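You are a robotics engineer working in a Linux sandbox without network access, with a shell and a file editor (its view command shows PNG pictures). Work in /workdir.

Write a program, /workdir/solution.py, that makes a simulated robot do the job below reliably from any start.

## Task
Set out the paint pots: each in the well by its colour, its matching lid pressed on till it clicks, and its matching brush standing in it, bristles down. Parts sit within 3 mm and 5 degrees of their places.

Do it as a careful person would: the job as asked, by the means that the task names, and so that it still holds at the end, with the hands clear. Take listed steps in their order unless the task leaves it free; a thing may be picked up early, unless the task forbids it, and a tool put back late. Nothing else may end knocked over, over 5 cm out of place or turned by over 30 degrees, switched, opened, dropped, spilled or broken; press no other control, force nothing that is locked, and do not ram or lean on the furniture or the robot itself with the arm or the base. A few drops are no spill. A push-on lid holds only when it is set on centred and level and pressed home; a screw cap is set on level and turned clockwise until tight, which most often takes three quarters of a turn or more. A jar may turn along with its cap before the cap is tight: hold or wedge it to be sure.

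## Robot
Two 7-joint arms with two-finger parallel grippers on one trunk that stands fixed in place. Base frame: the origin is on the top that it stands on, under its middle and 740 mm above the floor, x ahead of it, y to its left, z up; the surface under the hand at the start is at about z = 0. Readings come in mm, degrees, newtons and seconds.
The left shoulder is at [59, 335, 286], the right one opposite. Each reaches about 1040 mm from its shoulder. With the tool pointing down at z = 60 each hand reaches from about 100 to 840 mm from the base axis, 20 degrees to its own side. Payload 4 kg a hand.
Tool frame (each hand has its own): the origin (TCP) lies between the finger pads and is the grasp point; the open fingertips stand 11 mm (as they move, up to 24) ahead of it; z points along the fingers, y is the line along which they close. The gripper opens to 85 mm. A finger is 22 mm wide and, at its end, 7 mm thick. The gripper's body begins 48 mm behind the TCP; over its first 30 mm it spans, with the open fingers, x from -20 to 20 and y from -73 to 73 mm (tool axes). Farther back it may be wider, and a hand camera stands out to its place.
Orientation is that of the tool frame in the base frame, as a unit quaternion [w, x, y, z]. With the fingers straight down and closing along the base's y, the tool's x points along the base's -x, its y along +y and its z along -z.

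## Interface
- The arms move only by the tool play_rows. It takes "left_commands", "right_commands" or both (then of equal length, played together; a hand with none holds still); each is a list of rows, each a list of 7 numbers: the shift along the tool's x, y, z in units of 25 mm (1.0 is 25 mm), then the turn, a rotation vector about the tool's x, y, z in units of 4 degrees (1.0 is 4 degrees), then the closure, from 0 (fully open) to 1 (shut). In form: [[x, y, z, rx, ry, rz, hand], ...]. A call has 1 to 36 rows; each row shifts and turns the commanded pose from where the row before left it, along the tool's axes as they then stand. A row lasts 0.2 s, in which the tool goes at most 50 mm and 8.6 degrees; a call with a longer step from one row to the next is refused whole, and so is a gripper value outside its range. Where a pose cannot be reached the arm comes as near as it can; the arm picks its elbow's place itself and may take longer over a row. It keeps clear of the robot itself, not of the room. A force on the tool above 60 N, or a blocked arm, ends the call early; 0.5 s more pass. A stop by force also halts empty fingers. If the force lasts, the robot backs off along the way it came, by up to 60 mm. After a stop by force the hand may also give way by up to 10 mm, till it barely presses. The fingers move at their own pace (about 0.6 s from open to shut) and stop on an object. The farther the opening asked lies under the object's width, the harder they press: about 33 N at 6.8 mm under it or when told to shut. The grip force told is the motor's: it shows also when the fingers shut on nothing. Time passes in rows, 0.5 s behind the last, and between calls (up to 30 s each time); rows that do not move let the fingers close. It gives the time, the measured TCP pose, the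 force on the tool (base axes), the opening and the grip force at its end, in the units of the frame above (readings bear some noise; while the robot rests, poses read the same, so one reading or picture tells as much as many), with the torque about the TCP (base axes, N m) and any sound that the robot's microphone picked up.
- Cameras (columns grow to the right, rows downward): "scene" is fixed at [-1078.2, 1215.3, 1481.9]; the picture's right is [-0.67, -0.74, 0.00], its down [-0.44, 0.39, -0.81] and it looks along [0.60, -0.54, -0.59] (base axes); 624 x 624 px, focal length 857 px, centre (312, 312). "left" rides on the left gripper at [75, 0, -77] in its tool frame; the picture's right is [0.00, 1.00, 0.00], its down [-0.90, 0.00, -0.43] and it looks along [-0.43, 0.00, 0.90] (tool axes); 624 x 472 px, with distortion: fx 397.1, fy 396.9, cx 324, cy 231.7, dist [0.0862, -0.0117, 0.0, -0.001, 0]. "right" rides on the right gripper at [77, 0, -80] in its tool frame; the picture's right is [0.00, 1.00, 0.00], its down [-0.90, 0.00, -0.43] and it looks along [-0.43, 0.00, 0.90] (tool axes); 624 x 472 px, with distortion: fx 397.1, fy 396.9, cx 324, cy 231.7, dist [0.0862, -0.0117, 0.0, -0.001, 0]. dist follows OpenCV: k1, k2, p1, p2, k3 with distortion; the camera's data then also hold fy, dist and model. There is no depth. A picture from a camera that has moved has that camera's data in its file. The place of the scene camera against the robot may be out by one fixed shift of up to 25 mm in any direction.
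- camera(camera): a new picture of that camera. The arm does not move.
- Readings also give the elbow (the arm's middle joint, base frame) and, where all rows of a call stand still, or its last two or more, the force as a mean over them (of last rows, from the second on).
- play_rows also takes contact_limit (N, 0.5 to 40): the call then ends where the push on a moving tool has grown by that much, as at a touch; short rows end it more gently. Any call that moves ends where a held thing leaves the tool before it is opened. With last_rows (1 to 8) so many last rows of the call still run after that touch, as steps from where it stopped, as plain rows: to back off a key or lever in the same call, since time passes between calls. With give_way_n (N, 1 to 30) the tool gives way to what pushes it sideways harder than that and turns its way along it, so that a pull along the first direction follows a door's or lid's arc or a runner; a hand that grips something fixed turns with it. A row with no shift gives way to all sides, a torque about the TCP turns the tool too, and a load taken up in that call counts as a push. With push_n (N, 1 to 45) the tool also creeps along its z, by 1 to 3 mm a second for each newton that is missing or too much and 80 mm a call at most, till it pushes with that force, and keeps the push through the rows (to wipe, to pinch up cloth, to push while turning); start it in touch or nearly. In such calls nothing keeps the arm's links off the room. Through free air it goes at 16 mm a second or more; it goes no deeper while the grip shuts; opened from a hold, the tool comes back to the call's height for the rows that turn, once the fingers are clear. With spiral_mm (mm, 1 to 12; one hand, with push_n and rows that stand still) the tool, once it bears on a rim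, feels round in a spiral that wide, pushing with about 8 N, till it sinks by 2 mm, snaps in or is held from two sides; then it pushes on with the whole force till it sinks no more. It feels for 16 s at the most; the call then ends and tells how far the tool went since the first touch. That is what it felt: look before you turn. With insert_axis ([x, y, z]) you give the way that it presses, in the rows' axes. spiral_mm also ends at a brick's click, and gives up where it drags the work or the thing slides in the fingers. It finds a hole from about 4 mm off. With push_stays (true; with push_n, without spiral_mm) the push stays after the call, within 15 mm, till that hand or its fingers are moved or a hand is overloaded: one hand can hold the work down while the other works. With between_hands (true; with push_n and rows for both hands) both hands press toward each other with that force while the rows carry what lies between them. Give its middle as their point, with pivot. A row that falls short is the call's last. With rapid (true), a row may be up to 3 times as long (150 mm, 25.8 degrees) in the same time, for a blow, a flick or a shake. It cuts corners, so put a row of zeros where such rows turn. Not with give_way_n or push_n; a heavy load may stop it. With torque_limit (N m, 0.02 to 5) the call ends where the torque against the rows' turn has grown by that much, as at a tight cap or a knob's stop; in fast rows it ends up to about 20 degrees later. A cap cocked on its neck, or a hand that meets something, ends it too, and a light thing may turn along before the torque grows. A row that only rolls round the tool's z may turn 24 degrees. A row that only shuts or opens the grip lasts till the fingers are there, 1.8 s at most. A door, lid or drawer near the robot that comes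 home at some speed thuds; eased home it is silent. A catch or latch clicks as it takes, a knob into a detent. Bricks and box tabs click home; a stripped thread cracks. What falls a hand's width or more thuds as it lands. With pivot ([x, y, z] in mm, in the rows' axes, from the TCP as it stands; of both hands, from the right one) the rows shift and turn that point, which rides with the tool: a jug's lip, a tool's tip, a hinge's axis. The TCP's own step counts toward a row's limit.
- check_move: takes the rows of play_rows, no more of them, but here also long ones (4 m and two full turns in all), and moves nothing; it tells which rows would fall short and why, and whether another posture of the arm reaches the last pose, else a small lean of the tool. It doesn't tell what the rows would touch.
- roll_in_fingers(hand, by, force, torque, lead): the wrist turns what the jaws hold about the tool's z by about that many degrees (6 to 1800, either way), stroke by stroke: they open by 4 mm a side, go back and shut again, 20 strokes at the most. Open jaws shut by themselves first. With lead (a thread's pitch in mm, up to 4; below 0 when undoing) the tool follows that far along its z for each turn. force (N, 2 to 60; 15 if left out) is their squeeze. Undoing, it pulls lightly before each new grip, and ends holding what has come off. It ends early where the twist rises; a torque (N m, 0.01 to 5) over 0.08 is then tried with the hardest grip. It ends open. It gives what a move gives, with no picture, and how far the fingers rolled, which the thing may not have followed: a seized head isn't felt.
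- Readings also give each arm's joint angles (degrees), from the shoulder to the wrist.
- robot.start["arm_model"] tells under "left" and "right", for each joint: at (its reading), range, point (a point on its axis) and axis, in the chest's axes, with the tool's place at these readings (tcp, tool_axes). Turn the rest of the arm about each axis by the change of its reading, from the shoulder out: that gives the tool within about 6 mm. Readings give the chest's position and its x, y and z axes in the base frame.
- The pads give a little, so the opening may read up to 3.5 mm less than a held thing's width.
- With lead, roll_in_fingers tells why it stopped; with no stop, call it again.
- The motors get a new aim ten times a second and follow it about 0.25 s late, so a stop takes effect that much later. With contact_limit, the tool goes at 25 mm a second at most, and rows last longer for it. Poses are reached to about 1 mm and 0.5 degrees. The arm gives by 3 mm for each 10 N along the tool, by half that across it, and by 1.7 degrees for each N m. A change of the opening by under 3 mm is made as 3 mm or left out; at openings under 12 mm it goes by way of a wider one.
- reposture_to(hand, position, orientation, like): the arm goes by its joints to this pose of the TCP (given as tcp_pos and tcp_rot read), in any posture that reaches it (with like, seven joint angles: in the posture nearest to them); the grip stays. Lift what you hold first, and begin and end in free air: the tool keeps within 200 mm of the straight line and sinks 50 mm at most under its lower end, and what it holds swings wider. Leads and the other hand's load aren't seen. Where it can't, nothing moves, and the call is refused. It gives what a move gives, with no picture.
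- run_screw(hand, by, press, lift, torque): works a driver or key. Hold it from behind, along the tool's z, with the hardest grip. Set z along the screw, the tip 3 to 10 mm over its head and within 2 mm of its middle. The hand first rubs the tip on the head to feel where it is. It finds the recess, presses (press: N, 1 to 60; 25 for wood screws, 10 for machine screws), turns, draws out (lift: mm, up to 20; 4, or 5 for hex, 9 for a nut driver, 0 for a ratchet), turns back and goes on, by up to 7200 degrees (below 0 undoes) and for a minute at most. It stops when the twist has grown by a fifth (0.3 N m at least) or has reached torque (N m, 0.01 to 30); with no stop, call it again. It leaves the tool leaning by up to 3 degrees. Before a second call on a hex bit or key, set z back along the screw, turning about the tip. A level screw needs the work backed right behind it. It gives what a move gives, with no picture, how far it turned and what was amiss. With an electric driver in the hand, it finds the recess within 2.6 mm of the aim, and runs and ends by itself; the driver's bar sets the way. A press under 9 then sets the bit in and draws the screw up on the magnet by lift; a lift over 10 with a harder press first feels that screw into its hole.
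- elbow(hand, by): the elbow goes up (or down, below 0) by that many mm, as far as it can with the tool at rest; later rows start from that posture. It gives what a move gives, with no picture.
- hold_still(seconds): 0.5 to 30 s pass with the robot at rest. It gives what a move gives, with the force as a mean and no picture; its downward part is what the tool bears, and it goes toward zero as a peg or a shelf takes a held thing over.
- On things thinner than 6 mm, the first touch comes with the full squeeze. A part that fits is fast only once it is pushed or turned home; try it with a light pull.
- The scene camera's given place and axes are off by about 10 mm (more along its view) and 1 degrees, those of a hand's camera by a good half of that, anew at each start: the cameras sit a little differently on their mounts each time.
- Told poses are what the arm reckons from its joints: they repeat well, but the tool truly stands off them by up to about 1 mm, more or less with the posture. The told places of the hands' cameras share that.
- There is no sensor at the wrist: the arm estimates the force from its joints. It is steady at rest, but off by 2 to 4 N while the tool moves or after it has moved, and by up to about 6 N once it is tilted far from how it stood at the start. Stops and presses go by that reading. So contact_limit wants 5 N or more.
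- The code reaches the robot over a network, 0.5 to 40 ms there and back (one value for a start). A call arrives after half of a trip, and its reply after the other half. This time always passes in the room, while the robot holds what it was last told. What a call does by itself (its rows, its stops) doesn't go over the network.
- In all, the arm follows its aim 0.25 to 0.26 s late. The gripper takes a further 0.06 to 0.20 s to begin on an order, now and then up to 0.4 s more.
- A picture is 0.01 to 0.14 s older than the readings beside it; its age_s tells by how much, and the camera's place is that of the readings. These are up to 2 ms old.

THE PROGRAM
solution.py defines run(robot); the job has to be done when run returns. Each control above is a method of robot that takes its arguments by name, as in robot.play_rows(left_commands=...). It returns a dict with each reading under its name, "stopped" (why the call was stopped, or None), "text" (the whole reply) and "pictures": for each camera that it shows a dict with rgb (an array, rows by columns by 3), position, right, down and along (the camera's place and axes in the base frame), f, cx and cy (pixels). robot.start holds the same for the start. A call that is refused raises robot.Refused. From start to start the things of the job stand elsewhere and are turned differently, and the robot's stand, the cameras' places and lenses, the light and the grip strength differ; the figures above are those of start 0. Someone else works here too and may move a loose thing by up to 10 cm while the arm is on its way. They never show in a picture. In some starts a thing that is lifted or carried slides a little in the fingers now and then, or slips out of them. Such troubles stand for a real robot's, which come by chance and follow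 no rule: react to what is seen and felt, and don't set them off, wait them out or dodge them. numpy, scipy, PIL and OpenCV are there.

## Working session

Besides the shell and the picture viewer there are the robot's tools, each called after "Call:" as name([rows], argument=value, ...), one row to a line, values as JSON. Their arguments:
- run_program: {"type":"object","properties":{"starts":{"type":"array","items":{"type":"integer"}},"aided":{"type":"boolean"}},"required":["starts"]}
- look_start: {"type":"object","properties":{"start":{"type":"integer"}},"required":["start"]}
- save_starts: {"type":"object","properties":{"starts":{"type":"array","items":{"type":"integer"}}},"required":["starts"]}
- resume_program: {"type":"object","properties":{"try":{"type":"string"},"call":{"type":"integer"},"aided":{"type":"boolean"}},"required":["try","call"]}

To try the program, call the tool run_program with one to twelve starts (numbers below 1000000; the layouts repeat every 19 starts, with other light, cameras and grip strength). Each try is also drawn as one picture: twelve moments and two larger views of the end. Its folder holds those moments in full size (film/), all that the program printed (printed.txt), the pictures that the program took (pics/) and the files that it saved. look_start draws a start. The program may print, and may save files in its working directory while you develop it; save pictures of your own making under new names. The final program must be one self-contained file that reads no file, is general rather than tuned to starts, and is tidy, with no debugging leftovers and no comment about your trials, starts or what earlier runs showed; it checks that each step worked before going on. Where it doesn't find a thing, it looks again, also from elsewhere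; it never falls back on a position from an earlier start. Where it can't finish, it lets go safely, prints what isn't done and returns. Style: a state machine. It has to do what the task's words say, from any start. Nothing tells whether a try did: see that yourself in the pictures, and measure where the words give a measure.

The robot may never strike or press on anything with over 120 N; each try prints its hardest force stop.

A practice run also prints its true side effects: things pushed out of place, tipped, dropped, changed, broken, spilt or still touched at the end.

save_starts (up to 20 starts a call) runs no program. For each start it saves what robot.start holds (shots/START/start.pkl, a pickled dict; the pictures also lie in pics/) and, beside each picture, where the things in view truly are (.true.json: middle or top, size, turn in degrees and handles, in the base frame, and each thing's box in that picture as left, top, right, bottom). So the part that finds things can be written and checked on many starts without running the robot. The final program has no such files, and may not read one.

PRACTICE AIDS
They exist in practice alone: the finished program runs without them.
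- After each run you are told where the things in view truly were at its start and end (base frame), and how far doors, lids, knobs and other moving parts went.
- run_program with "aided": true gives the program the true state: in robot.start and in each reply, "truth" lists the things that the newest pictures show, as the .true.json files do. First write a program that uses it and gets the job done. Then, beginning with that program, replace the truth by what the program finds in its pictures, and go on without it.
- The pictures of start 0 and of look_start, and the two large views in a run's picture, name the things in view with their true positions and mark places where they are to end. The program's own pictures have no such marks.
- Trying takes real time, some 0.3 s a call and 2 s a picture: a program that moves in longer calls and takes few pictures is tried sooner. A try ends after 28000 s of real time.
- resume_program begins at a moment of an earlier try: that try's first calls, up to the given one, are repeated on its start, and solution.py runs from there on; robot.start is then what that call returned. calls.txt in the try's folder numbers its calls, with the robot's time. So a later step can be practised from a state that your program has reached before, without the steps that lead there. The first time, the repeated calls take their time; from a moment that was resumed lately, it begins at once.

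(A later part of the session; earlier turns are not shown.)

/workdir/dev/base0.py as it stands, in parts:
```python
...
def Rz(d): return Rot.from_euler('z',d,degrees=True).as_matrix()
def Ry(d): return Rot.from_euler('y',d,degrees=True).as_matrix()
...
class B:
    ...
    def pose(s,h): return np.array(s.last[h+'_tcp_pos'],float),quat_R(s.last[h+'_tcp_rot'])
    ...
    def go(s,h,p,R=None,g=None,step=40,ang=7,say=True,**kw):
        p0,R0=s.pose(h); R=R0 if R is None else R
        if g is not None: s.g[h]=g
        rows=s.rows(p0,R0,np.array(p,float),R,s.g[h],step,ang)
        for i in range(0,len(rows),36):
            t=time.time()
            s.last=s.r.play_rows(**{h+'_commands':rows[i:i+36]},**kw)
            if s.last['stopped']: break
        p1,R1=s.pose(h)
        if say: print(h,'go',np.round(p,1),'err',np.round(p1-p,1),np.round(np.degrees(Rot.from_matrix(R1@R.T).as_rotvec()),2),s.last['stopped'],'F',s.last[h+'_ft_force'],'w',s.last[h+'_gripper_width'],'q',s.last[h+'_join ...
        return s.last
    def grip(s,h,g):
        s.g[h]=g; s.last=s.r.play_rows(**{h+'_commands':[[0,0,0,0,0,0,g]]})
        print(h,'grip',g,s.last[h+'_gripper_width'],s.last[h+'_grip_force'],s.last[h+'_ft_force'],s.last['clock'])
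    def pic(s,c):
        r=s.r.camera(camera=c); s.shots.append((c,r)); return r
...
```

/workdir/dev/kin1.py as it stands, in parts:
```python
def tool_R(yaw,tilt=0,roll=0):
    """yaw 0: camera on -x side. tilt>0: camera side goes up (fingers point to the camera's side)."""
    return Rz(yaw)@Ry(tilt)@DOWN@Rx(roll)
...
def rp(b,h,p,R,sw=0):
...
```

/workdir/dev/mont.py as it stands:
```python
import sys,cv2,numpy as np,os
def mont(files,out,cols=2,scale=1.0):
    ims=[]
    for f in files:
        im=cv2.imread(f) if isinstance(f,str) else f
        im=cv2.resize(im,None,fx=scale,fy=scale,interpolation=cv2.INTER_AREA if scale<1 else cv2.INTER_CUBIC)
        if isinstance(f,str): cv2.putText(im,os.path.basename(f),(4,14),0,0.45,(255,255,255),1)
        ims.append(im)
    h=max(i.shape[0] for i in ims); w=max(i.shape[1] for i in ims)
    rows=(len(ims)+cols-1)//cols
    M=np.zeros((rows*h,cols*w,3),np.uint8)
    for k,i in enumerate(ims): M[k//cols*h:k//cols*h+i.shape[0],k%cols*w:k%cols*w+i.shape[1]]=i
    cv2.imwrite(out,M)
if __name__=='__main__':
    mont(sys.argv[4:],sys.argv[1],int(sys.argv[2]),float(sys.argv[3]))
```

View /workdir/v/a.png

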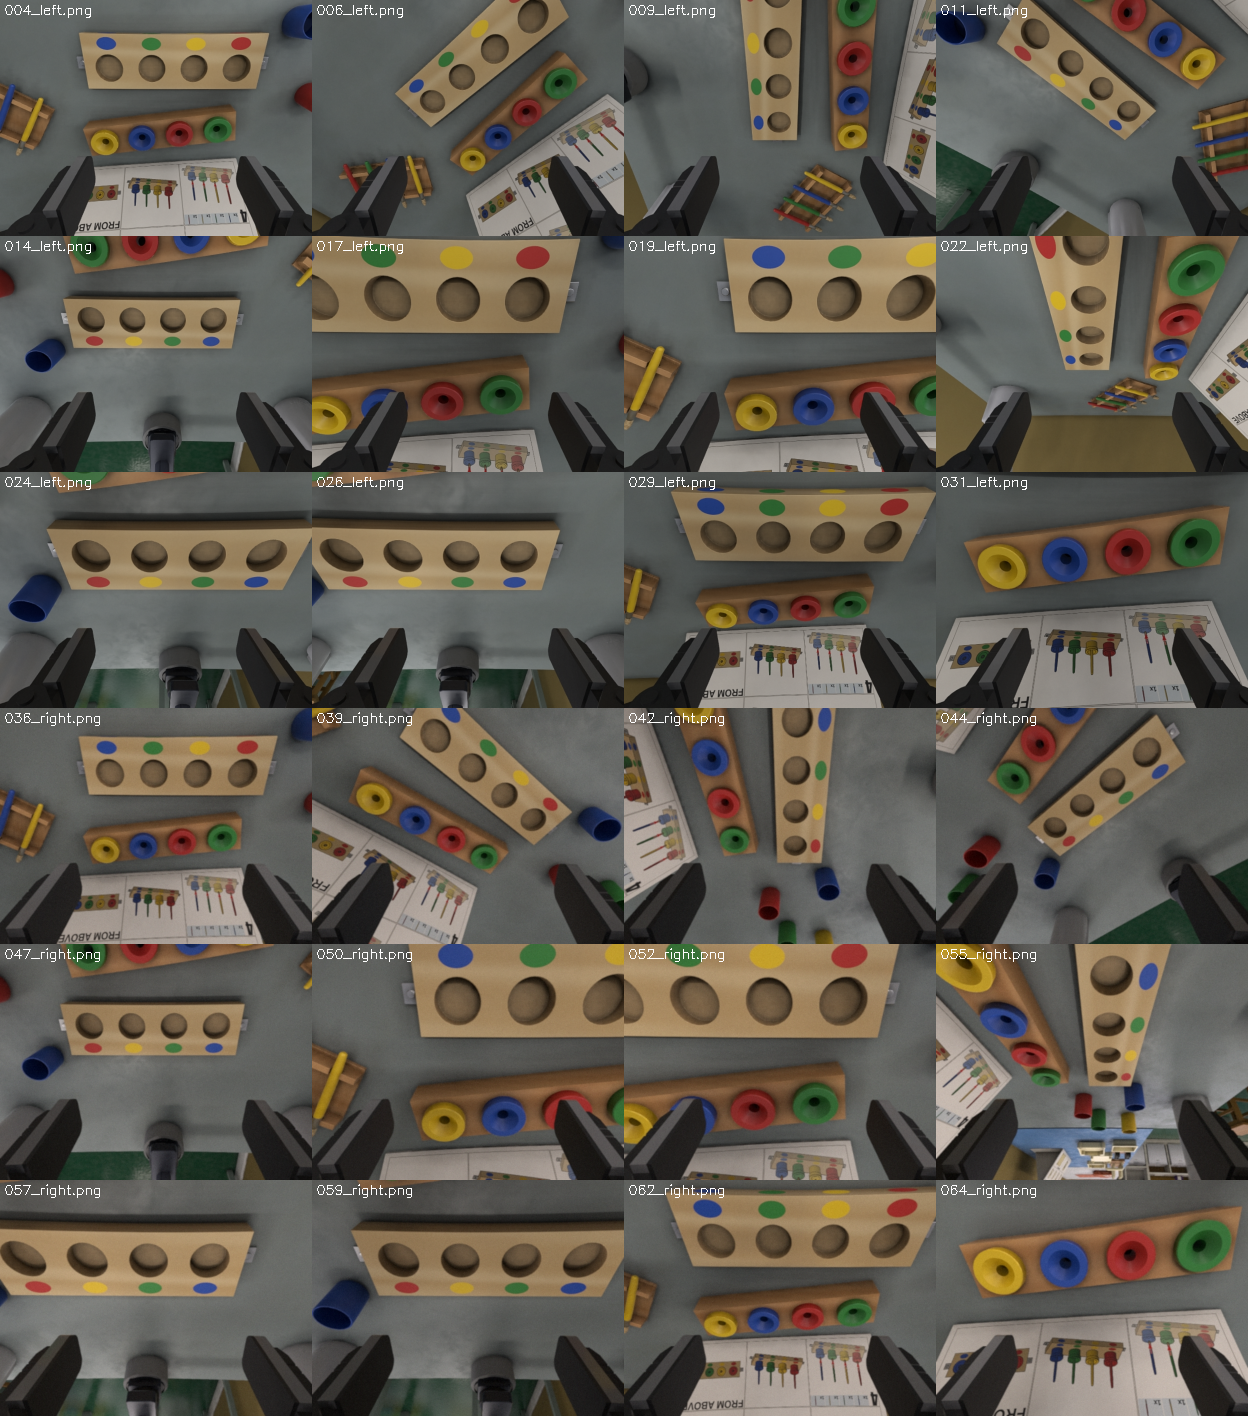

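View /workdir/v/b.png

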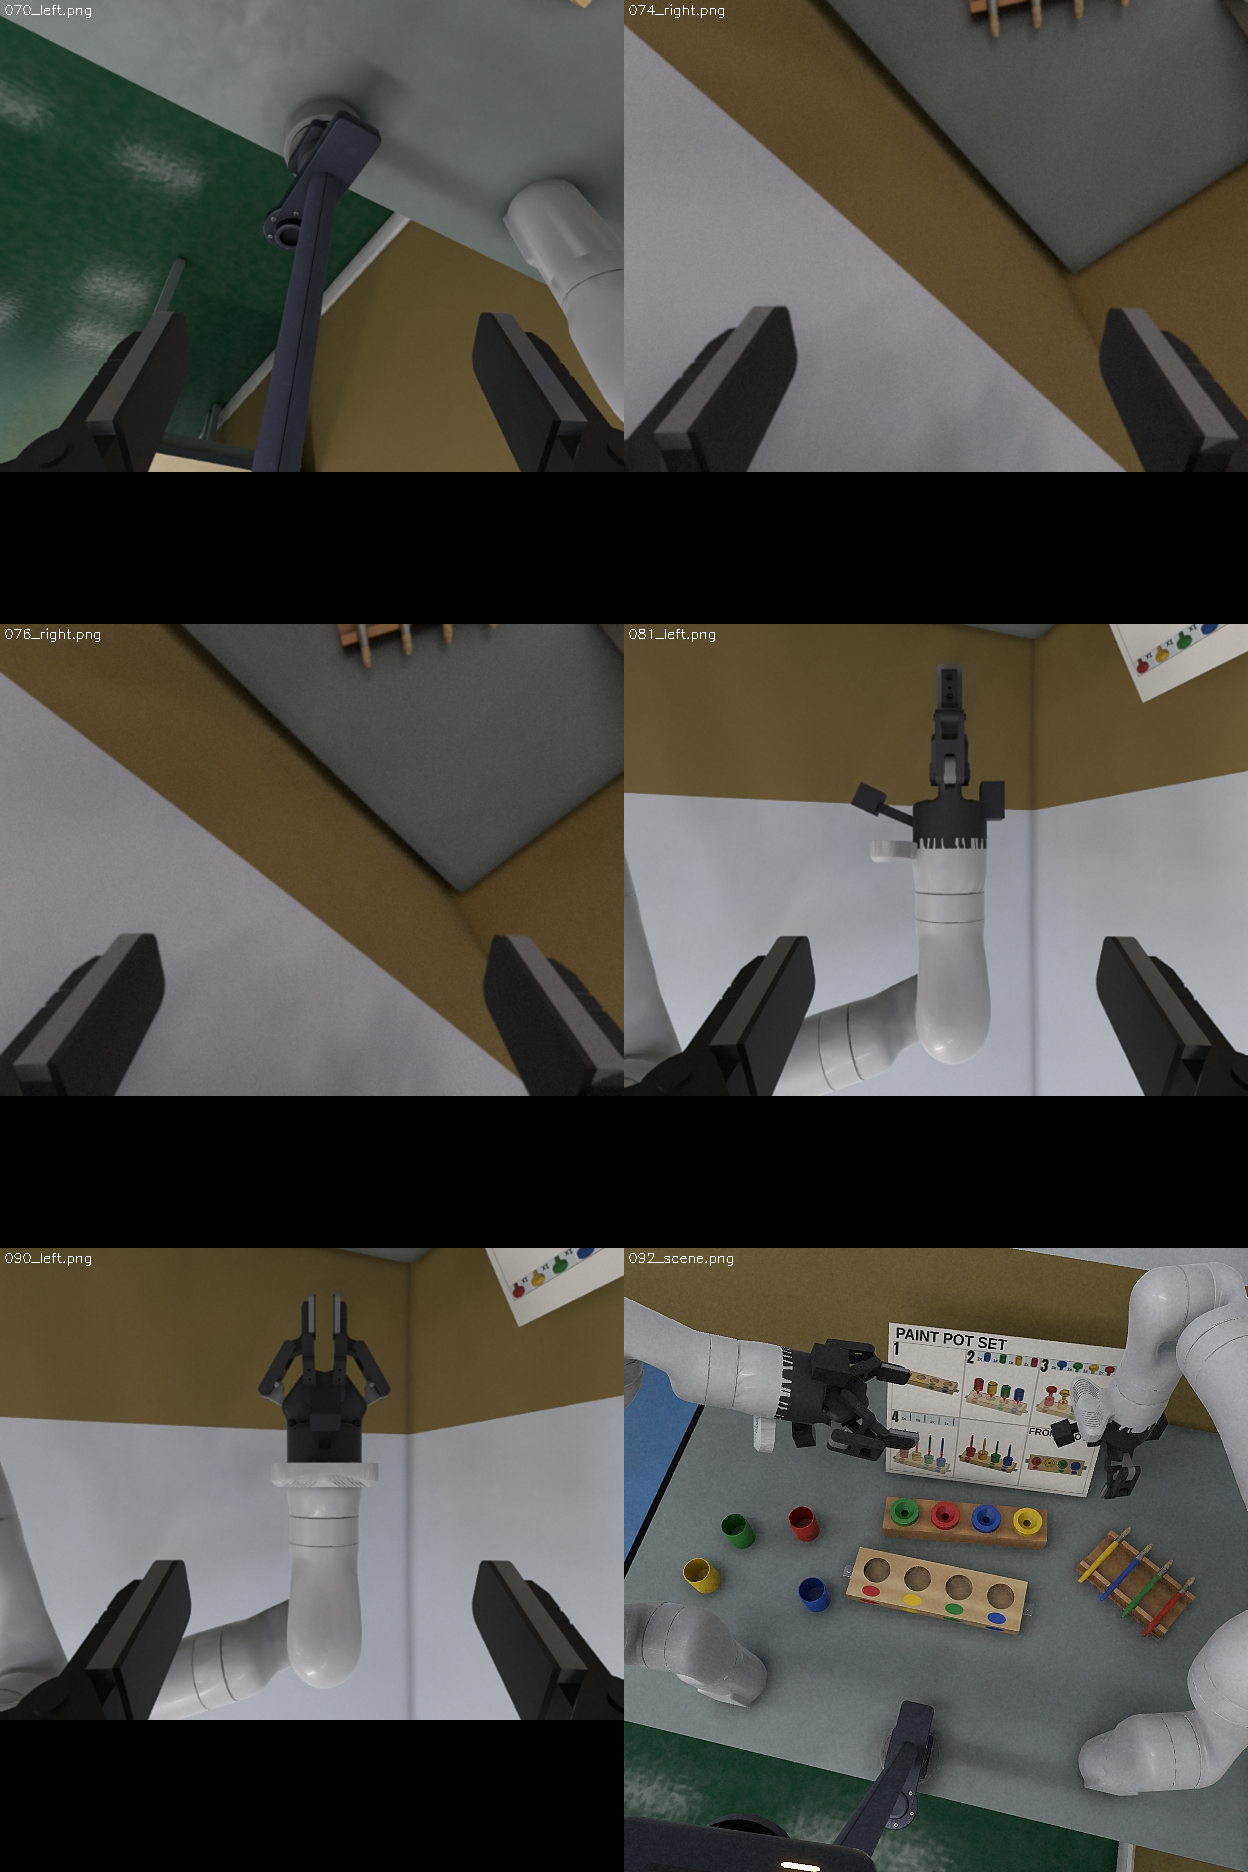

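```bash
cd /workdir; cat > dev/u.py <<'EOF'
import numpy as np,cv2,json,pickle,glob,sys,os
np.set_printoptions(precision=2,suppress=True,linewidth=160)
sys.path.insert(0,'/workdir/dev')
from mont import mont
def load(f):
    d=json.load(open(f[:-4]+'.json')); d={k:(np.array(v) if isinstance(v,list) else v) for k,v in d.items()}
    d['rgb']=cv2.imread(f)[...,::-1].copy(); return d
def axes(c): return np.array([c['right'],c['down'],c['along']])
def proj(c,P):
    X=(np.asarray(P,float)-c['position'])@axes(c).T
    x=X[...,0]/X[...,2];y=X[...,1]/X[...,2]
    if 'dist' in c:
        k1,k2,p1,p2,k3=c['dist'];r=x*x+y*y;g=1+r*(k1+r*(k2+r*k3))
        x,y=x*g+2*p1*x*y+p2*(r+2*x*x),y*g+p1*(r+2*y*y)+2*p2*x*y
    return np.stack([x*c['f']+c['cx'],y*c.get('fy',c['f'])+c['cy']],-1)
def ray(c,uv):
    K=np.array([[c['f'],0,c['cx']],[0,c.get('fy',c['f']),c['cy']],[0,0,1]])
    n=cv2.undistortPoints(np.array(uv,float).reshape(-1,1,2),K,np.array(c.get('dist',np.zeros(5)),float)).reshape(-1,2)
    return np.c_[n,np.ones(len(n))]@axes(c)
def onz(c,uv,z):
    d=ray(c,uv); return c['position']+d*((z-c['position'][2])/d[:,2])[:,None]
def warp(c,O,U,V,w,h):
    j,i=np.meshgrid(np.arange(w),np.arange(h)); P=np.array(O)+j[...,None]*np.array(U)+i[...,None]*np.array(V)
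    uv=proj(c,P).astype(np.float32); X=(P-c['position'])@axes(c).T; uv[(X[...,2]<=0)|(np.hypot(X[...,0],X[...,1])>1.3*X[...,2])]=-9
    return cv2.remap(c['rgb'],uv[...,0],uv[...,1],cv2.INTER_LINEAR)[...,::-1].copy()
EOF
python3 - <<'EOF'
exec(open('/workdir/dev/u.py').read())
ims=[]
for s in range(19):
    acc=[]
    for ss in (s,s+19):
        st=pickle.load(open(f'shots/{ss}/start.pkl','rb'))
        acc.append(warp(st['pictures']['scene'],[1000,800,0],[0,-6,0],[-6,0,0],300,210))
    im=max(acc,key=lambda a:(a[:,200:].sum(2)>0).sum())
    for c in ('right',):
        w=warp(st['pictures'][c],[1000,800,0],[0,-6,0],[-6,0,0],300,210); m=im.sum(2)==0; im[m]=w[m]
    for y in (-600,-700,-800): cv2.line(im,(int((800-y)/6),0),(int((800-y)/6),210),(0,0,255),1)
    for x in (700,800): cv2.line(im,(0,int((1000-x)/6)),(300,int((1000-x)/6)),(0,0,255),1)
    cv2.putText(im,str(s),(3,14),0,.5,(255,255,255)); ims.append(im)
mont(ims,'v/a.png',4)
c=load('runs/004_start16/pics/074_right.png'); print(onz(c,[[450,272],[180,5],[623,165]],0))
EOF
```

```text
[[ 797.16 -569.28    0.  ]
 [ 244.55 -597.55    0.  ]
 [ 809.1  -282.36    0.  ]]
```

View /workdir/v/a.png

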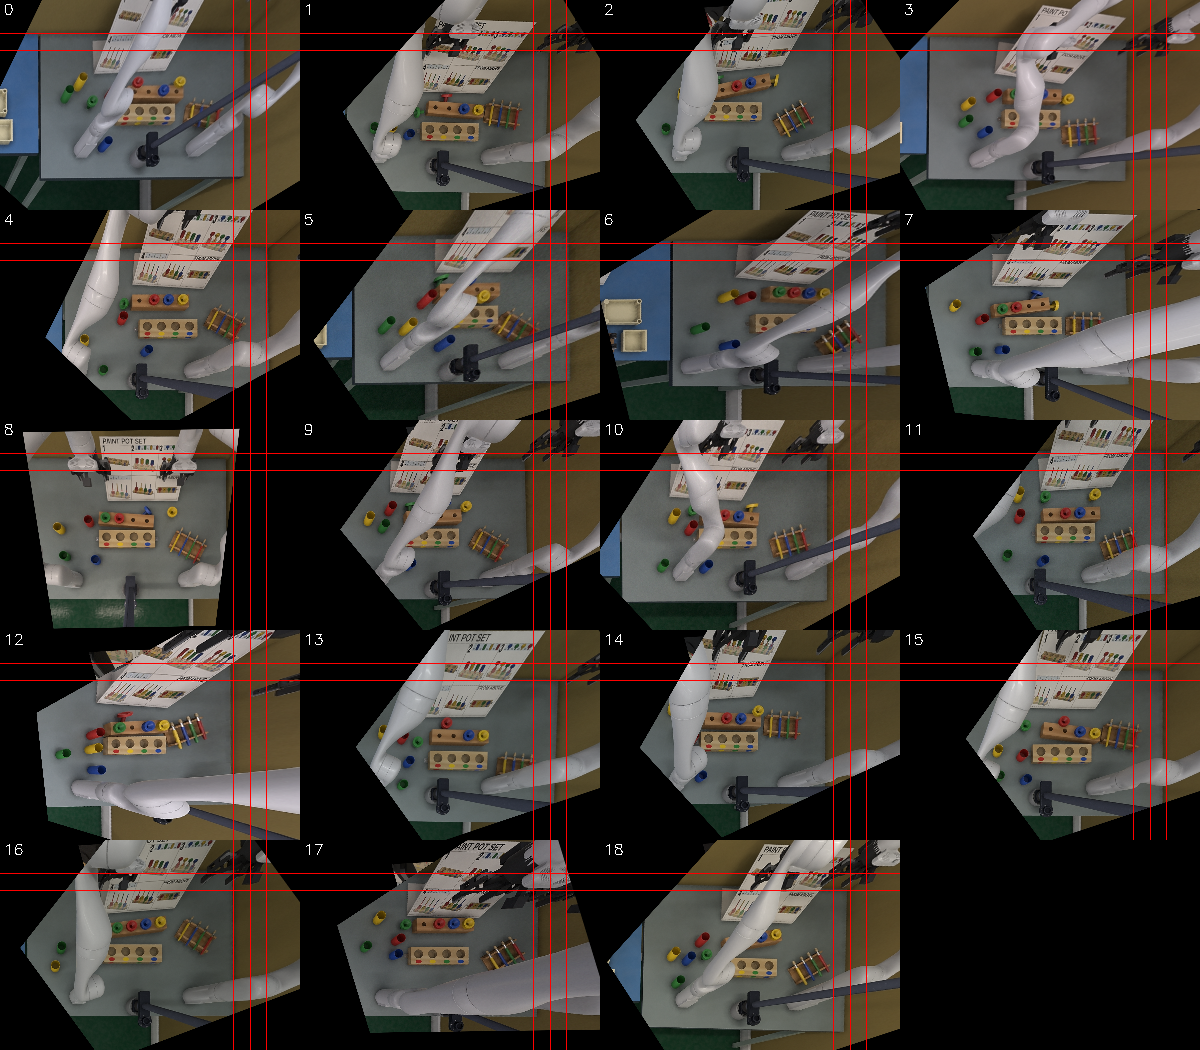

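```bash
cd /workdir; python3 - <<'EOF'
exec(open('/workdir/dev/u.py').read())
P='runs/004_start16/pics/'
ims=[]
for n in ('004_left','014_left','017_left','024_left','029_left','057_right'):
    c=load(P+n+'.png'); im=warp(c,[390,210,30],[0,-2/3,0],[-2/3,0,0],630,260)
    for k in range(0,630,30): cv2.line(im,(k,0),(k,5),(255,255,255))
    for k in range(0,260,30): cv2.line(im,(0,k),(5,k),(255,255,255))
    ims.append(im)
mont(ims,'v/a.png',2)
EOF
```

```text
(no output)
```

View /workdir/v/a.png

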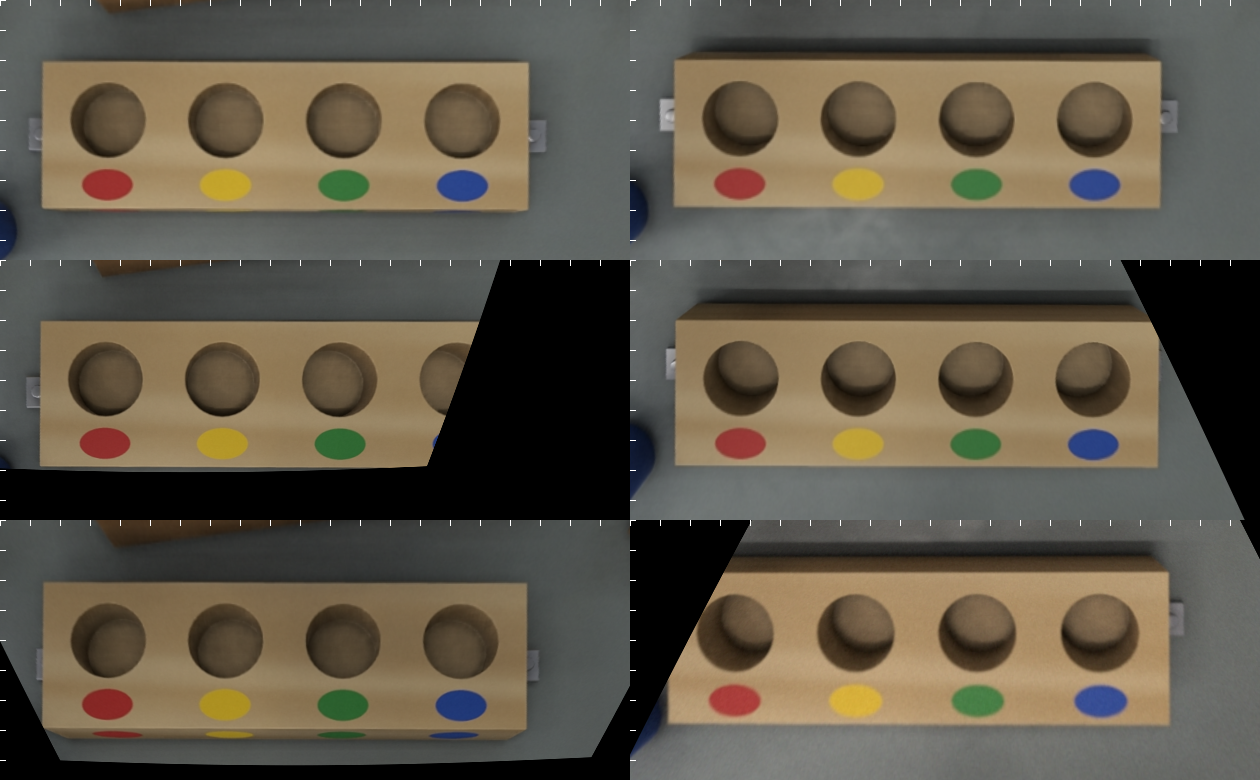

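```bash
cd /workdir; cat > dev/ba0.py <<'EOF'
exec(open('/workdir/dev/u.py').read())
from scipy.spatial.transform import Rotation as Rot
from scipy.optimize import least_squares
P='runs/004_start16/pics/'
fs=sorted(glob.glob(P+'*.png'))[3:27]
cams=[load(f) for f in fs]; hands=[0 if 'left' in f else 1 for f in fs]
for c in cams: c['im']=cv2.GaussianBlur(c['rgb'].astype(np.float32),(0,0),0.7)
def adj(c,e):
    A=axes(c); d=dict(c); A2=Rot.from_rotvec(np.radians(e[3:6])).as_matrix().T@A
    d['right'],d['down'],d['along']=A2; d['position']=c['position']+e[:3]@A; return d
a=np.linspace(0,2*np.pi,40,endpoint=False)
def model(g):
    x,y,yaw,z,pitch,r,dx,da,db,x0,x1,hl=g
    pts=[];tan=[]
    for k in range(4):
        yy=(k-1.5)*pitch
        pts.append(np.c_[r*np.cos(a),yy+r*np.sin(a)]);tan.append(np.c_[-np.sin(a),np.cos(a)])
        pts.append(np.c_[dx+da*np.cos(a),yy+db*np.sin(a)]);tan.append(np.c_[-da*np.sin(a),db*np.cos(a)]/15)
    t=np.linspace(-150,150,30)
    for xx in (x0,x1): pts.append(np.c_[0*t+xx,t]);tan.append(np.c_[0*t,0*t+1])
    t=np.linspace(-50,30,10)
    for yy in (-hl,hl): pts.append(np.c_[t,0*t+yy]);tan.append(np.c_[0*t+1,0*t])
    R=Rot.from_euler('z',yaw,degrees=True).as_matrix()
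    pts=np.vstack(pts);tan=np.vstack(tan)
    return np.c_[pts,0*pts[:,0]]@R.T+[x,y,z],np.c_[tan,0*pts[:,0]]@R.T
def search(c,Pt,T,w):
    u=proj(c,Pt);t=proj(c,Pt+T*.1)-u;t/=np.linalg.norm(t,axis=1)[:,None];n=np.c_[t[:,1],-t[:,0]]
    s=np.arange(-w-1,w+1.01,.5);q=(u[:,None]+s[None,:,None]*n[:,None]).astype(np.float32)
    pr=cv2.remap(c['im'],q[...,0],q[...,1],cv2.INTER_CUBIC)
    g=np.linalg.norm(pr[:,2:]-pr[:,:-2],axis=2);k=g[:,1:-1].argmax(1)+1;i=np.arange(len(k))
    d=s[k+1]+.25*(g[i,k-1]-g[i,k+1])/(g[i,k-1]-2*g[i,k]+g[i,k+1]-1e-6)
    ok=(u[:,0]>8)&(u[:,0]<616)&(u[:,1]>8)&(u[:,1]<290)&(g[i,k]>5)&(k>1)&(k<g.shape[1]-2)
    return u+d[:,None]*n,n,ok
g=np.array([311,20,0,32,80,25.5,-44,10.5,17,-60,40,165.]);E=np.zeros((2,6));V=np.zeros((len(cams),3));I=np.zeros(3)
def cam(k,E,V,I):
    c=adj(cams[k],E[hands[k]]);c['position']=c['position']+V[k];c['f']=c['f']*(1+I[0]/100);c['fy']=c['fy']*(1+I[0]/100);return c
for it,w in enumerate((9,7,5,3,2,2)):
    Pt,T=model(g);obs=[search(cam(k,E,V,I),Pt,T,w) for k in range(len(cams))]
    def res(v):
        g,E,V,I=v[:12],v[12:24].reshape(2,6),v[24:-3].reshape(-1,3),v[-3:];Pt,T=model(g);r=[]
        for k,(u,n,ok) in enumerate(obs): r.append(((proj(cam(k,E,V,I),Pt[ok])-u[ok])*n[ok]).sum(1))
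        return np.r_[np.concatenate(r),V.ravel()*(2 if it>3 else 50),I*1,(g-g0)*(10 if it<2 else 0)*([0,0,0]+[1]*9)]
    g0=g.copy()
    o=least_squares(res,np.r_[g,E.ravel(),V.ravel(),I],loss='soft_l1',f_scale=.4,max_nfev=15);v=o.x
    g,E,V,I=v[:12],v[12:24].reshape(2,6),v[24:-3].reshape(-1,3),v[-3:]
    print(g,np.median(np.abs(o.fun)),I)
print(E);print(V.T)
EOF
python3 dev/ba0.py
```

```text
[310.15  19.79  -0.02  27.96  79.96  25.28 -44.    10.73  16.7  -59.86  39.7  164.87] 0.3942094351664008 [0.86 0.   0.  ]
[309.87  19.85  -0.08  27.71  79.94  25.37 -44.02  10.63  16.91 -59.87  39.82 164.64] 0.23361884094074978 [0.71 0.   0.  ]
[309.38  19.99  -0.18  27.92  79.92  25.37 -43.95  10.5   17.04 -59.89  39.8  164.57] 0.20422729097059714 [0.34 0.   0.  ]
[309.42  20.    -0.21  27.68  79.9   25.37 -43.94  10.49  17.1  -59.87  39.78 164.52] 0.1995386255442512 [0.18 0.   0.  ]
[309.4   20.03  -0.07  27.61  79.94  25.38 -43.96  10.51  17.12 -59.9   39.81 164.59] 0.1763727610620236 [0.09 0.   0.  ]
[309.4   20.03  -0.07  27.67  79.94  25.38 -43.96  10.51  17.12 -59.9   39.81 164.6 ] 0.17272778640082795 [0.09 0.   0.  ]
[[-2.61 -1.43 -4.17 -0.23  0.22 -0.06]
 [ 1.46  2.19 10.46  0.01 -0.71 -0.13]]
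[[-0.3  -0.2  -0.44 -0.71 -1.11 -0.35 -0.57 -1.09 -1.1  -0.91 -0.46  0.    0.96  0.86  0.28  0.54  0.35  0.86  1.17  0.36  0.29  0.34  0.93 -0.  ]
 [ 0.59  0.12  0.01 -0.2   0.05  0.2   0.19 -0.1   0.06  0.18  0.4   0.    0.35  0.14 -0.18 -0.15 -0.39 -0.14 -0.04 -0.11 -0.12 -0.55 -0.1   0.  ]
 [ 0.06 -0.01 -0.07  0.06 -0.14  0.04  0.25  0.02 -0.2  -0.07  0.31  0.    0.1   0.2  -0.14 -0.06 -0.02  0.01  0.06 -0.05 -0.52 -0.18  0.33  0.  ]]
```

```bash
cd /workdir
cat > dev/p3.py <<'EOF'
def tip(w): return 24.2-13.2*((w-8)/77)**2
def tr(b,name):
    for t in b.last.get('truth',[]):
        if t['name']==name: return t
def show(b,h,name,note):
    extra=[l for l in b.last['text'].split('\n') if not l.startswith(('left_','right_','chest','clock','left joints','right joints'))]
    r=b.pic(h); t=[(t['centre'],t['tilt']) for t in r['truth'] if t['name']==name]
    print('>>',note,t,b.last[h+'_tcp_pos'],'F',b.last[h+'_ft_force'],'T',b.last[h+'_wrist_torque'],'w',b.last[h+'_gripper_width'],b.last[h+'_grip_force'],b.last['clock'],extra,b.last['stopped'])
def still(b,h,n,**kw):
    b.last=b.r.play_rows(**{h+'_commands':[[0,0,0,0,0,0,b.g[h]]]*n},**kw)
def run(robot):
    b=B(robot); h='left'
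    rp(b,'right',[300,-400,350],tool_R(90))
    go=lambda *a,**k:b.go(h,*a,say=False,**k)
    for col,pp,wy,lp,off in (('red',[371,304],140,[444,36],0),('yellow',[224,459],60,[465,-123],2.0)):
        R=tool_R(60) if col=='red' else tool_R(100,0)
        if col=='yellow': R=Rz(38)@Ry(-10)@Rz(-38)@R; R=tool_R(128); pp=[328,425]; col='green'; wy=-20; lp=[434,115]
        go([*pp,150],R); show(b,h,col+' paint pot','over')
        go([*pp,50],R); b.grip(h,1-47/85); show(b,h,col+' paint pot','gripped')
        go([*pp,150]); R=tool_R(0); go([309,wy,150],R)
        go([309+off,wy,84],R); show(b,h,col+' paint pot','over well')
        go([309+off,wy,55],R,step=3,contact_limit=6); show(b,h,col+' paint pot','touch')
        still(b,h,8,push_n=10,spiral_mm=4); show(b,h,col+' paint pot','spiral')
        b.grip(h,0.2); show(b,h,col+' paint pot','released')
        go([309,wy,150],R); go([*lp,150]); go([*lp,40+tip(57)]); b.grip(h,1-52/85); show(b,h,col+' funnel lid','gripped')
        go([*lp,150]); go([309,wy,150]); go([309+off,wy,92]); show(b,h,col+' funnel lid','over pot')
        go([309+off,wy,65],R,step=3,contact_limit=6); show(b,h,col+' funnel lid','touch')
        if off==0:
            for f in (8,15,25,35,45):
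                still(b,h,8,push_n=f); show(b,h,col+' funnel lid','push %d'%f)
                if 'click' in b.last['text']: break
        else:
            still(b,h,8,push_n=35,spiral_mm=4); show(b,h,col+' funnel lid','spiral')
        b.grip(h,0.15); show(b,h,col+' funnel lid','released')
        go([309,wy,150],R)
    rp(b,h,[300,450,300],tool_R(90))
    h='right'; b.grip(h,0.7)
    d=np.array([np.cos(np.radians(-32)),np.sin(np.radians(-32)),0])
    for col,c,wy,off in (('red',[361,-411,24],140,0),('green',[388,-368,24],-20,6)):
        R=tool_R(148,45); p=np.array(c)-35*d-R[:,2]*8
        b.grip(h,0.7); rp(b,h,p+[0,0,200],R); go(p+[0,0,60],R); show(b,h,col+' chubby brush','over')
        go(p,R); b.grip(h,1); show(b,h,col+' chubby brush','gripped')
        go(p+[0,0,200]); show(b,h,col+' chubby brush','lifted')
        R2=tool_R(100,-45); 
        tipv=R2@R.T@(np.array(c)+80*d-p)
        go(np.array([309+off,wy,120])-tipv,R2); show(b,h,col+' chubby brush','over lid')
        go(np.array([309+off,wy,80])-tipv,R2); show(b,h,col+' chubby brush','over lid')
        go(np.array([309+off,wy,0])-tipv,R2,step=4,contact_limit=6); show(b,h,col+' chubby brush','in')
        b.grip(h,0.7); show(b,h,col+' chubby brush','released')
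        p,_=b.pose(h); go(p-60*R2[:,2]); go(p-60*R2[:,2]+[0,0,120]); show(b,h,col+' chubby brush','away')
    b.pic('scene')
EOF
cat dev/base0.py dev/kin1.py dev/p3.py > solution.py
```

```text
(no output)
```

Call:
run_program(starts=[16], aided=true)

```text
start 16: the program ran to its end; ended at 155 s after 114 calls; force stops 0; side effects: none; picture: runs/005_start16/film.png
truly, at the start (base frame, mm): red paint pot middle [371.0, 304.0, 30.0], turned 144.0 degrees; red chubby brush middle [361.0, -411.0, 24.0], turned -122.0 degrees; yellow paint pot middle [224.0, 459.0, 30.0], turned 59.0 degrees; yellow chubby brush middle [440.0, -283.0, 24.0], turned -122.0 degrees; green paint pot middle [328.0, 425.0, 30.0], turned -81.0 degrees; green chubby brush middle [388.0, -368.0, 24.0], turned -122.0 degrees; blue paint pot middle [235.0, 240.0, 30.0], turned -43.0 degrees; blue chubby brush middle [413.0, -327.0, 24.0], turned -122.0 degrees; red funnel lid middle [444.0, 36.0, 29.0], turned -82.0 degrees; yellow funnel lid middle [465.0, -123.0, 29.0], turned -82.0 degrees; green funnel lid middle [434.0, 115.0, 29.0], turned -82.0 degrees; blue funnel lid middle [455.0, -43.0, 29.0], turned -82.0 degrees; lid block middle [450.0, -4.0, 19.0], turned -82.0 degrees; leaflet middle [649.0, -18.0, 133.0], turned -86.0 degrees; brush rest middle [400.0, -347.0, 13.0], turned -122.0 degrees
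truly, at the end (base frame, mm): red paint pot middle [310.0, 140.0, 38.0], turned 84.0 degrees; red chubby brush middle [361.0, -411.0, 24.0], turned -122.0 degrees; yellow paint pot middle [224.0, 459.0, 30.0], turned 59.0 degrees; yellow chubby brush middle [440.0, -283.0, 24.0], turned -122.0 degrees; green paint pot middle [310.0, -20.0, 38.0], turned 155.0 degrees; green chubby brush middle [388.0, -368.0, 24.0], turned -122.0 degrees; blue paint pot middle [235.0, 240.0, 30.0], turned -43.0 degrees; blue chubby brush middle [413.0, -327.0, 24.0], turned -122.0 degrees; red funnel lid middle [309.0, 140.0, 51.0], turned -79.0 degrees; yellow funnel lid middle [465.0, -123.0, 29.0], turned -82.0 degrees; green funnel lid middle [310.0, -20.0, 50.0], turned -79.0 degrees; blue funnel lid middle [455.0, -43.0, 29.0], turned -82.0 degrees; lid block middle [450.0, -4.0, 19.0], turned -82.0 degrees; leaflet middle [649.0, -18.0, 133.0], turned -86.0 degrees; brush rest middle [400.0, -347.0, 13.0], turned -122.0 degrees
8.0 mm and 2.0 degrees)'] None
right grip 1 0.0 22.5 [1.6, 2.1, 1.4] 120.5
>> gripped [([361.0, -411.0, 24.0], 90)] [316.2, -393.7, 190.1] F [1.6, 2.1, 1.4] T [-0.17, 0.38, -0.21] w 0.0 22.5 120.5 [] None
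>> lifted [([361.0, -411.0, 24.0], 90)] [327.4, -388.6, 230.5] F [-0.3, 0.2, -0.8] T [0.0, -0.06, -0.01] w 0.0 22.4 121.5 [] None
>> over lid [([361.0, -411.0, 24.0], 90)] [308.4, 134.0, 239.8] F [-0.3, -0.4, -0.4] T [0.07, -0.36, -0.18] w 0.0 22.9 124.9 [] None
>> over lid [([361.0, -411.0, 24.0], 90)] [309.8, 134.0, 201.0] F [-1.0, -0.8, -1.6] T [0.25, -0.03, -0.14] w 0.0 21.9 125.7 [] None
>> in [([361.0, -411.0, 24.0], 90)] [310.2, 134.4, 120.5] F [-0.1, -0.5, -0.7] T [0.06, -0.05, 0.01] w 0.0 22.7 130.5 [] None
right grip 0.7 26.0 0.1 [-0.1, -0.5, -0.7] 131.7
>> released [([361.0, -411.0, 24.0], 90)] [310.0, 134.4, 120.4] F [-0.1, -0.5, -0.7] T [0.06, -0.05, 0.01] w 26.0 0.1 131.7 [] None
>> away [([361.0, -411.0, 24.0], 90)] [317.2, 92.5, 282.8] F [0.4, 2.1, -2.1] T [-0.14, -0.12, 0.03] w 26.0 0.1 134.1 [] None
right grip 0.7 26.0 0.0 [0.5, 1.9, -2.0] 134.9
REFUSED right [ 353.52103216 -346.45514971  229.65685425] [  43.   -5.   -0.  149.   69.   47. -130.] it found no way there; nothing moved
>> over [([388.0, -368.0, 24.0], 90)] [347.5, -260.0, 127.5] F [-0.5, 1.0, 1.5] T [-0.13, 0.02, 0.02] w 26.0 0.0 138.6 ['right hand out of reach, approached as far as the arm can: row 13 (row 13: joint 4 at its end (1 is at the shoulder); short by 30.0 mm and 6.0 degrees)'] None
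right grip 1 0.0 24.9 [-1.3, 1.7, 1.4] 140.6
>> gripped [([388.0, -368.0, 24.0], 90)] [347.8, -261.0, 126.5] F [-1.3, 1.7, 1.4] T [-0.14, 0.09, -0.08] w 0.0 24.9 140.6 [] None
>> lifted [([388.0, -368.0, 24.0], 90)] [354.0, -346.3, 230.3] F [-0.5, 1.1, 1.1] T [0.05, 0.08, -0.09] w 0.0 24.6 142.7 [] None
>> over lid [([388.0, -368.0, 24.0], 90)] [315.0, -25.5, 239.6] F [1.1, 0.0, -1.6] T [0.24, 0.02, 0.01] w 0.0 24.9 145.7 [] None
>> over lid [([388.0, -368.0, 24.0], 90)] [316.7, -25.9, 200.4] F [-0.1, 0.0, -0.1] T [-0.12, -0.27, -0.01] w 0.0 25.2 146.5 [] None
>> in [([388.0, -368.0, 24.0], 90)] [316.6, -26.0, 121.6] F [-1.3, 0.2, -0.6] T [-0.04, -0.16, 0.03] w 0.0 25.1 151.1 [] None
right grip 0.7 26.0 0.0 [-1.0, 0.1, -0.9] 152.3
>> released [([388.0, -368.0, 24.0], 90)] [316.2, -25.7, 121.6] F [-1.0, 0.1, -0.9] T [-0.01, -0.19, -0.12] w 26.0 0.0 152.3 [] None
>> away [([388.0, -368.0, 24.0], 90)] [324.4, -67.7, 284.6] F [0.2, 0.5, -2.0] T [-0.02, -0.02, 0.0] w 26.0 0.1 154.7 [] None
```

```bash
cd /workdir; grep -n "" runs/005_start16/printed.txt | head -48 | cut -c1-330; P=runs/005_start16/pics; F=($(ls $P/*.png | tail -n +4)); python3 dev/mont.py v/a.png 3 0.7 ${F[@]:0:12}
```

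```text
1:right rp [ 300. -400.  350.] err [-0.4  0.3 -0.4] [0.   0.16 0.  ] None like [-16.  -8.  -0. 106.  -0.  82. -74.] q [-15.8, -8.4, 0.6, 106.2, 0.1, 82.3, -73.6] t 11.4
2:>> over [([371.0, 304.0, 30.0], 0)] [370.3, 304.6, 150.1] F [-0.9, -2.3, 0.5] T [0.37, -0.2, -0.01] w 85.2 0.0 13.8 [] None
3:left grip 0.44705882352941173 49.6 17.3 [-2.1, -1.3, 0.8] 16.3
4:>> gripped [([371.0, 304.0, 30.0], 0)] [371.4, 304.0, 49.5] F [-2.1, -1.3, 0.8] T [0.23, -0.36, -0.09] w 49.6 17.3 16.3 [] None
5:>> over well [([308.0, 141.0, 64.0], 0)] [308.6, 141.0, 83.5] F [0.1, -0.4, 1.8] T [0.08, 0.16, -0.05] w 49.6 16.9 21.2 [] None
6:>> touch [([310.0, 140.0, 38.0], 0)] [309.8, 139.7, 57.8] F [2.3, 1.0, 4.7] T [-0.12, -0.1, -0.03] w 49.6 17.1 23.8 [] None
7:>> spiral [([310.0, 140.0, 38.0], 0)] [310.6, 140.3, 57.1] F [-0.9, -2.2, 0.8] T [0.16, -0.04, -0.01] w 49.6 17.1 29.4 ['the left tool went since the first touch: [0.5, 0.5, -0.4]', 'stopped in row 8 (left hand): it sank and bears again, or is held from two sides; the commanded pose is now the measured one'] stopped in row 8 (
8:left grip 0.2 68.0 0.0 [-0.8, -1.4, 0.5] 30.4
9:>> released [([310.0, 140.0, 38.0], 0)] [310.6, 140.3, 57.0] F [-0.8, -1.4, 0.5] T [0.19, -0.07, -0.03] w 68.0 0.0 30.4 [] None
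10:left grip 0.388235294117647 54.7 7.1 [-2.1, -1.2, 2.8] 35.4
11:>> gripped [([444.0, 37.0, 29.0], 0)] [443.8, 36.5, 59.1] F [-2.1, -1.2, 2.8] T [0.15, -0.33, 0.0] w 54.7 7.1 35.4 [] None
12:>> over pot [([309.0, 140.0, 61.0], 0)] [308.4, 139.8, 91.2] F [-1.8, -0.8, 2.3] T [0.1, -0.22, -0.11] w 55.9 10.5 39.3 [] None
13:>> touch [([310.0, 141.0, 51.0], 0)] [309.7, 140.4, 80.8] F [-2.3, -0.9, 2.3] T [-0.04, -0.4, -0.13] w 56.4 14.0 41.0 ["stopped in row 5 (left hand): the force on the tool changed by as much as was asked; the commanded pose now lies on the row's line, as far along as the tool got"] stopped in row 5 (left hand): the force on t
14:>> push 8 [([310.0, 140.0, 51.0], 0)] [309.9, 139.9, 80.5] F [-2.2, -0.3, 6.8] T [-0.01, -0.39, -0.15] w 56.4 13.6 43.2 [] None
15:>> push 15 [([310.0, 140.0, 51.0], 0)] [310.0, 139.3, 75.9] F [-2.9, 0.6, 14.3] T [-0.08, -0.45, -0.07] w 55.9 12.1 45.4 [] None
16:>> push 25 [([310.0, 140.0, 51.0], 0)] [309.5, 139.9, 49.5] F [-1.9, 0.6, 8.2] T [-0.11, -0.29, -0.09] w 55.3 10.3 47.6 [] None
17:>> push 35 [([310.0, 140.0, 51.0], 1)] [309.9, 139.5, 48.0] F [-5.8, 4.2, 34.4] T [-0.16, -0.21, 0.04] w 55.3 11.1 49.8 [] None
18:>> push 45 [([310.0, 140.0, 51.0], 0)] [309.9, 139.2, 47.8] F [-6.5, 3.5, 45.0] T [-0.09, 0.13, -0.01] w 55.6 15.9 52.5 [] None
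19:left grip 0.15 72.8 0.0 [-2.1, -0.5, 1.2] 54.4
20:>> released [([309.0, 140.0, 51.0], 0)] [309.4, 139.4, 48.0] F [-2.1, -0.5, 1.2] T [0.08, -0.29, 0.0] w 72.8 0.0 54.4 [] None
21:>> over [([328.0, 425.0, 30.0], 0)] [328.3, 425.2, 149.6] F [-1.5, -3.7, -0.8] T [0.42, -0.26, -0.08] w 72.8 0.0 59.9 [] None
22:left grip 0.44705882352941173 49.6 17.4 [-1.2, -2.2, 0.1] 62.5
23:>> gripped [([328.0, 425.0, 30.0], 0)] [328.0, 424.9, 50.6] F [-1.2, -2.2, 0.1] T [0.26, -0.15, -0.1] w 49.6 17.4 62.5 [] None
24:>> over well [([311.0, -20.0, 63.0], 0)] [311.0, -20.0, 83.3] F [-2.3, -1.1, -0.4] T [0.05, -0.32, -0.11] w 49.6 16.9 69.2 [] None
25:>> touch [([310.0, -20.0, 38.0], 0)] [310.6, -20.4, 58.9] F [-2.0, -1.6, 2.2] T [0.1, -0.22, -0.11] w 49.6 17.5 72.1 ["stopped in row 10 (left hand): the force on the tool changed by as much as was asked; the commanded pose now lies on the row's line, as far along as the tool got"] stopped in row 10 (left hand): the force on 
26:>> spiral [([310.0, -20.0, 38.0], 0)] [310.7, -20.4, 57.1] F [-1.8, -0.9, 6.9] T [0.33, -0.06, -0.13] w 49.6 17.5 89.3 ['the left tool went since the first touch: [-0.1, -0.2, -1.6]'] None
27:left grip 0.2 68.0 0.1 [-0.6, -1.2, -1.5] 91.1
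28:>> released [([310.0, -20.0, 38.0], 0)] [310.7, -20.2, 57.0] F [-0.6, -1.2, -1.5] T [0.22, -0.06, -0.19] w 68.0 0.1 91.1 [] None
29:left grip 0.388235294117647 54.4 7.3 [-1.0, -0.9, 0.7] 96.2
30:>> gripped [([434.0, 115.0, 29.0], 0)] [433.4, 115.0, 59.0] F [-1.0, -0.9, 0.7] T [0.04, -0.21, -0.27] w 54.4 7.3 96.2 [] None
31:>> over pot [([312.0, -20.0, 62.0], 0)] [311.0, -20.3, 91.8] F [-1.6, -0.4, 0.5] T [0.06, -0.23, -0.09] w 55.9 10.5 100.0 [] None
32:>> touch [([311.0, -20.0, 54.0], 2)] [311.2, -20.3, 83.3] F [-1.7, -2.3, 0.5] T [0.34, -0.18, -0.14] w 55.9 14.3 101.6 ["stopped in row 5 (left hand): the force on the tool changed by as much as was asked; the commanded pose now lies on the row's line, as far along as the tool got"] stopped in row 5 (left hand): the force on 
33:>> spiral [([310.0, -20.0, 50.0], 0)] [313.3, -19.9, 48.1] F [-1.3, 1.2, 2.9] T [-0.19, -0.02, -0.09] w 55.3 11.4 108.7 ['the left tool went since the first touch: [1.5, 0.8, -32.3]', 'heard: snap', 'stopped in row 8 (left hand): it sank and bears again, or is held from two sides; the commanded pose is now the measured one'] 
34:left grip 0.15 72.8 0.0 [-0.8, 0.9, 1.2] 109.9
35:>> released [([310.0, -20.0, 50.0], 0)] [313.2, -19.9, 48.0] F [-0.8, 0.9, 1.2] T [-0.17, -0.03, -0.09] w 72.8 0.0 109.9 [] None
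36:left rp [300. 450. 300.] err [-0.1 -0.1  0.4] [ 0.08 -0.08  0.16] None like [-27.  -4.   0. 112.   0.  72. 117.] q [-25.2, -4.4, 1.5, 112.1, 0.1, 72.2, 116.5] t 114.3
37:right grip 0.7 25.2 0.1 [1.2, 2.2, -1.2] 115.6
38:right grip 0.7 25.2 0.1 [1.3, 2.2, -1.2] 116.3
39:REFUSED right [ 326.52103216 -389.45514971  229.65685425] [  35.  -13.   -0.  155.   71.   43. -124.] it found no way there; nothing moved
40:>> over [([361.0, -411.0, 24.0], 90)] [316.0, -393.7, 191.7] F [0.4, 0.2, 0.7] T [-0.05, 0.05, 0.09] w 25.2 0.0 118.6 ['right hand out of reach, approached as far as the arm can: row 7 (row 7: joint 4 at its end (1 is at the shoulder); short by 8.0 mm and 2.0 degrees)'] None
41:right grip 1 0.0 22.5 [1.6, 2.1, 1.4] 120.5
42:>> gripped [([361.0, -411.0, 24.0], 90)] [316.2, -393.7, 190.1] F [1.6, 2.1, 1.4] T [-0.17, 0.38, -0.21] w 0.0 22.5 120.5 [] None
43:>> lifted [([361.0, -411.0, 24.0], 90)] [327.4, -388.6, 230.5] F [-0.3, 0.2, -0.8] T [0.0, -0.06, -0.01] w 0.0 22.4 121.5 [] None
44:>> over lid [([361.0, -411.0, 24.0], 90)] [308.4, 134.0, 239.8] F [-0.3, -0.4, -0.4] T [0.07, -0.36, -0.18] w 0.0 22.9 124.9 [] None
45:>> over lid [([361.0, -411.0, 24.0], 90)] [309.8, 134.0, 201.0] F [-1.0, -0.8, -1.6] T [0.25, -0.03, -0.14] w 0.0 21.9 125.7 [] None
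46:>> in [([361.0, -411.0, 24.0], 90)] [310.2, 134.4, 120.5] F [-0.1, -0.5, -0.7] T [0.06, -0.05, 0.01] w 0.0 22.7 130.5 [] None
47:right grip 0.7 26.0 0.1 [-0.1, -0.5, -0.7] 131.7
48:>> released [([361.0, -411.0, 24.0], 90)] [310.0, 134.4, 120.4] F [-0.1, -0.5, -0.7] T [0.06, -0.05, 0.01] w 26.0 0.1 131.7 [] None
```

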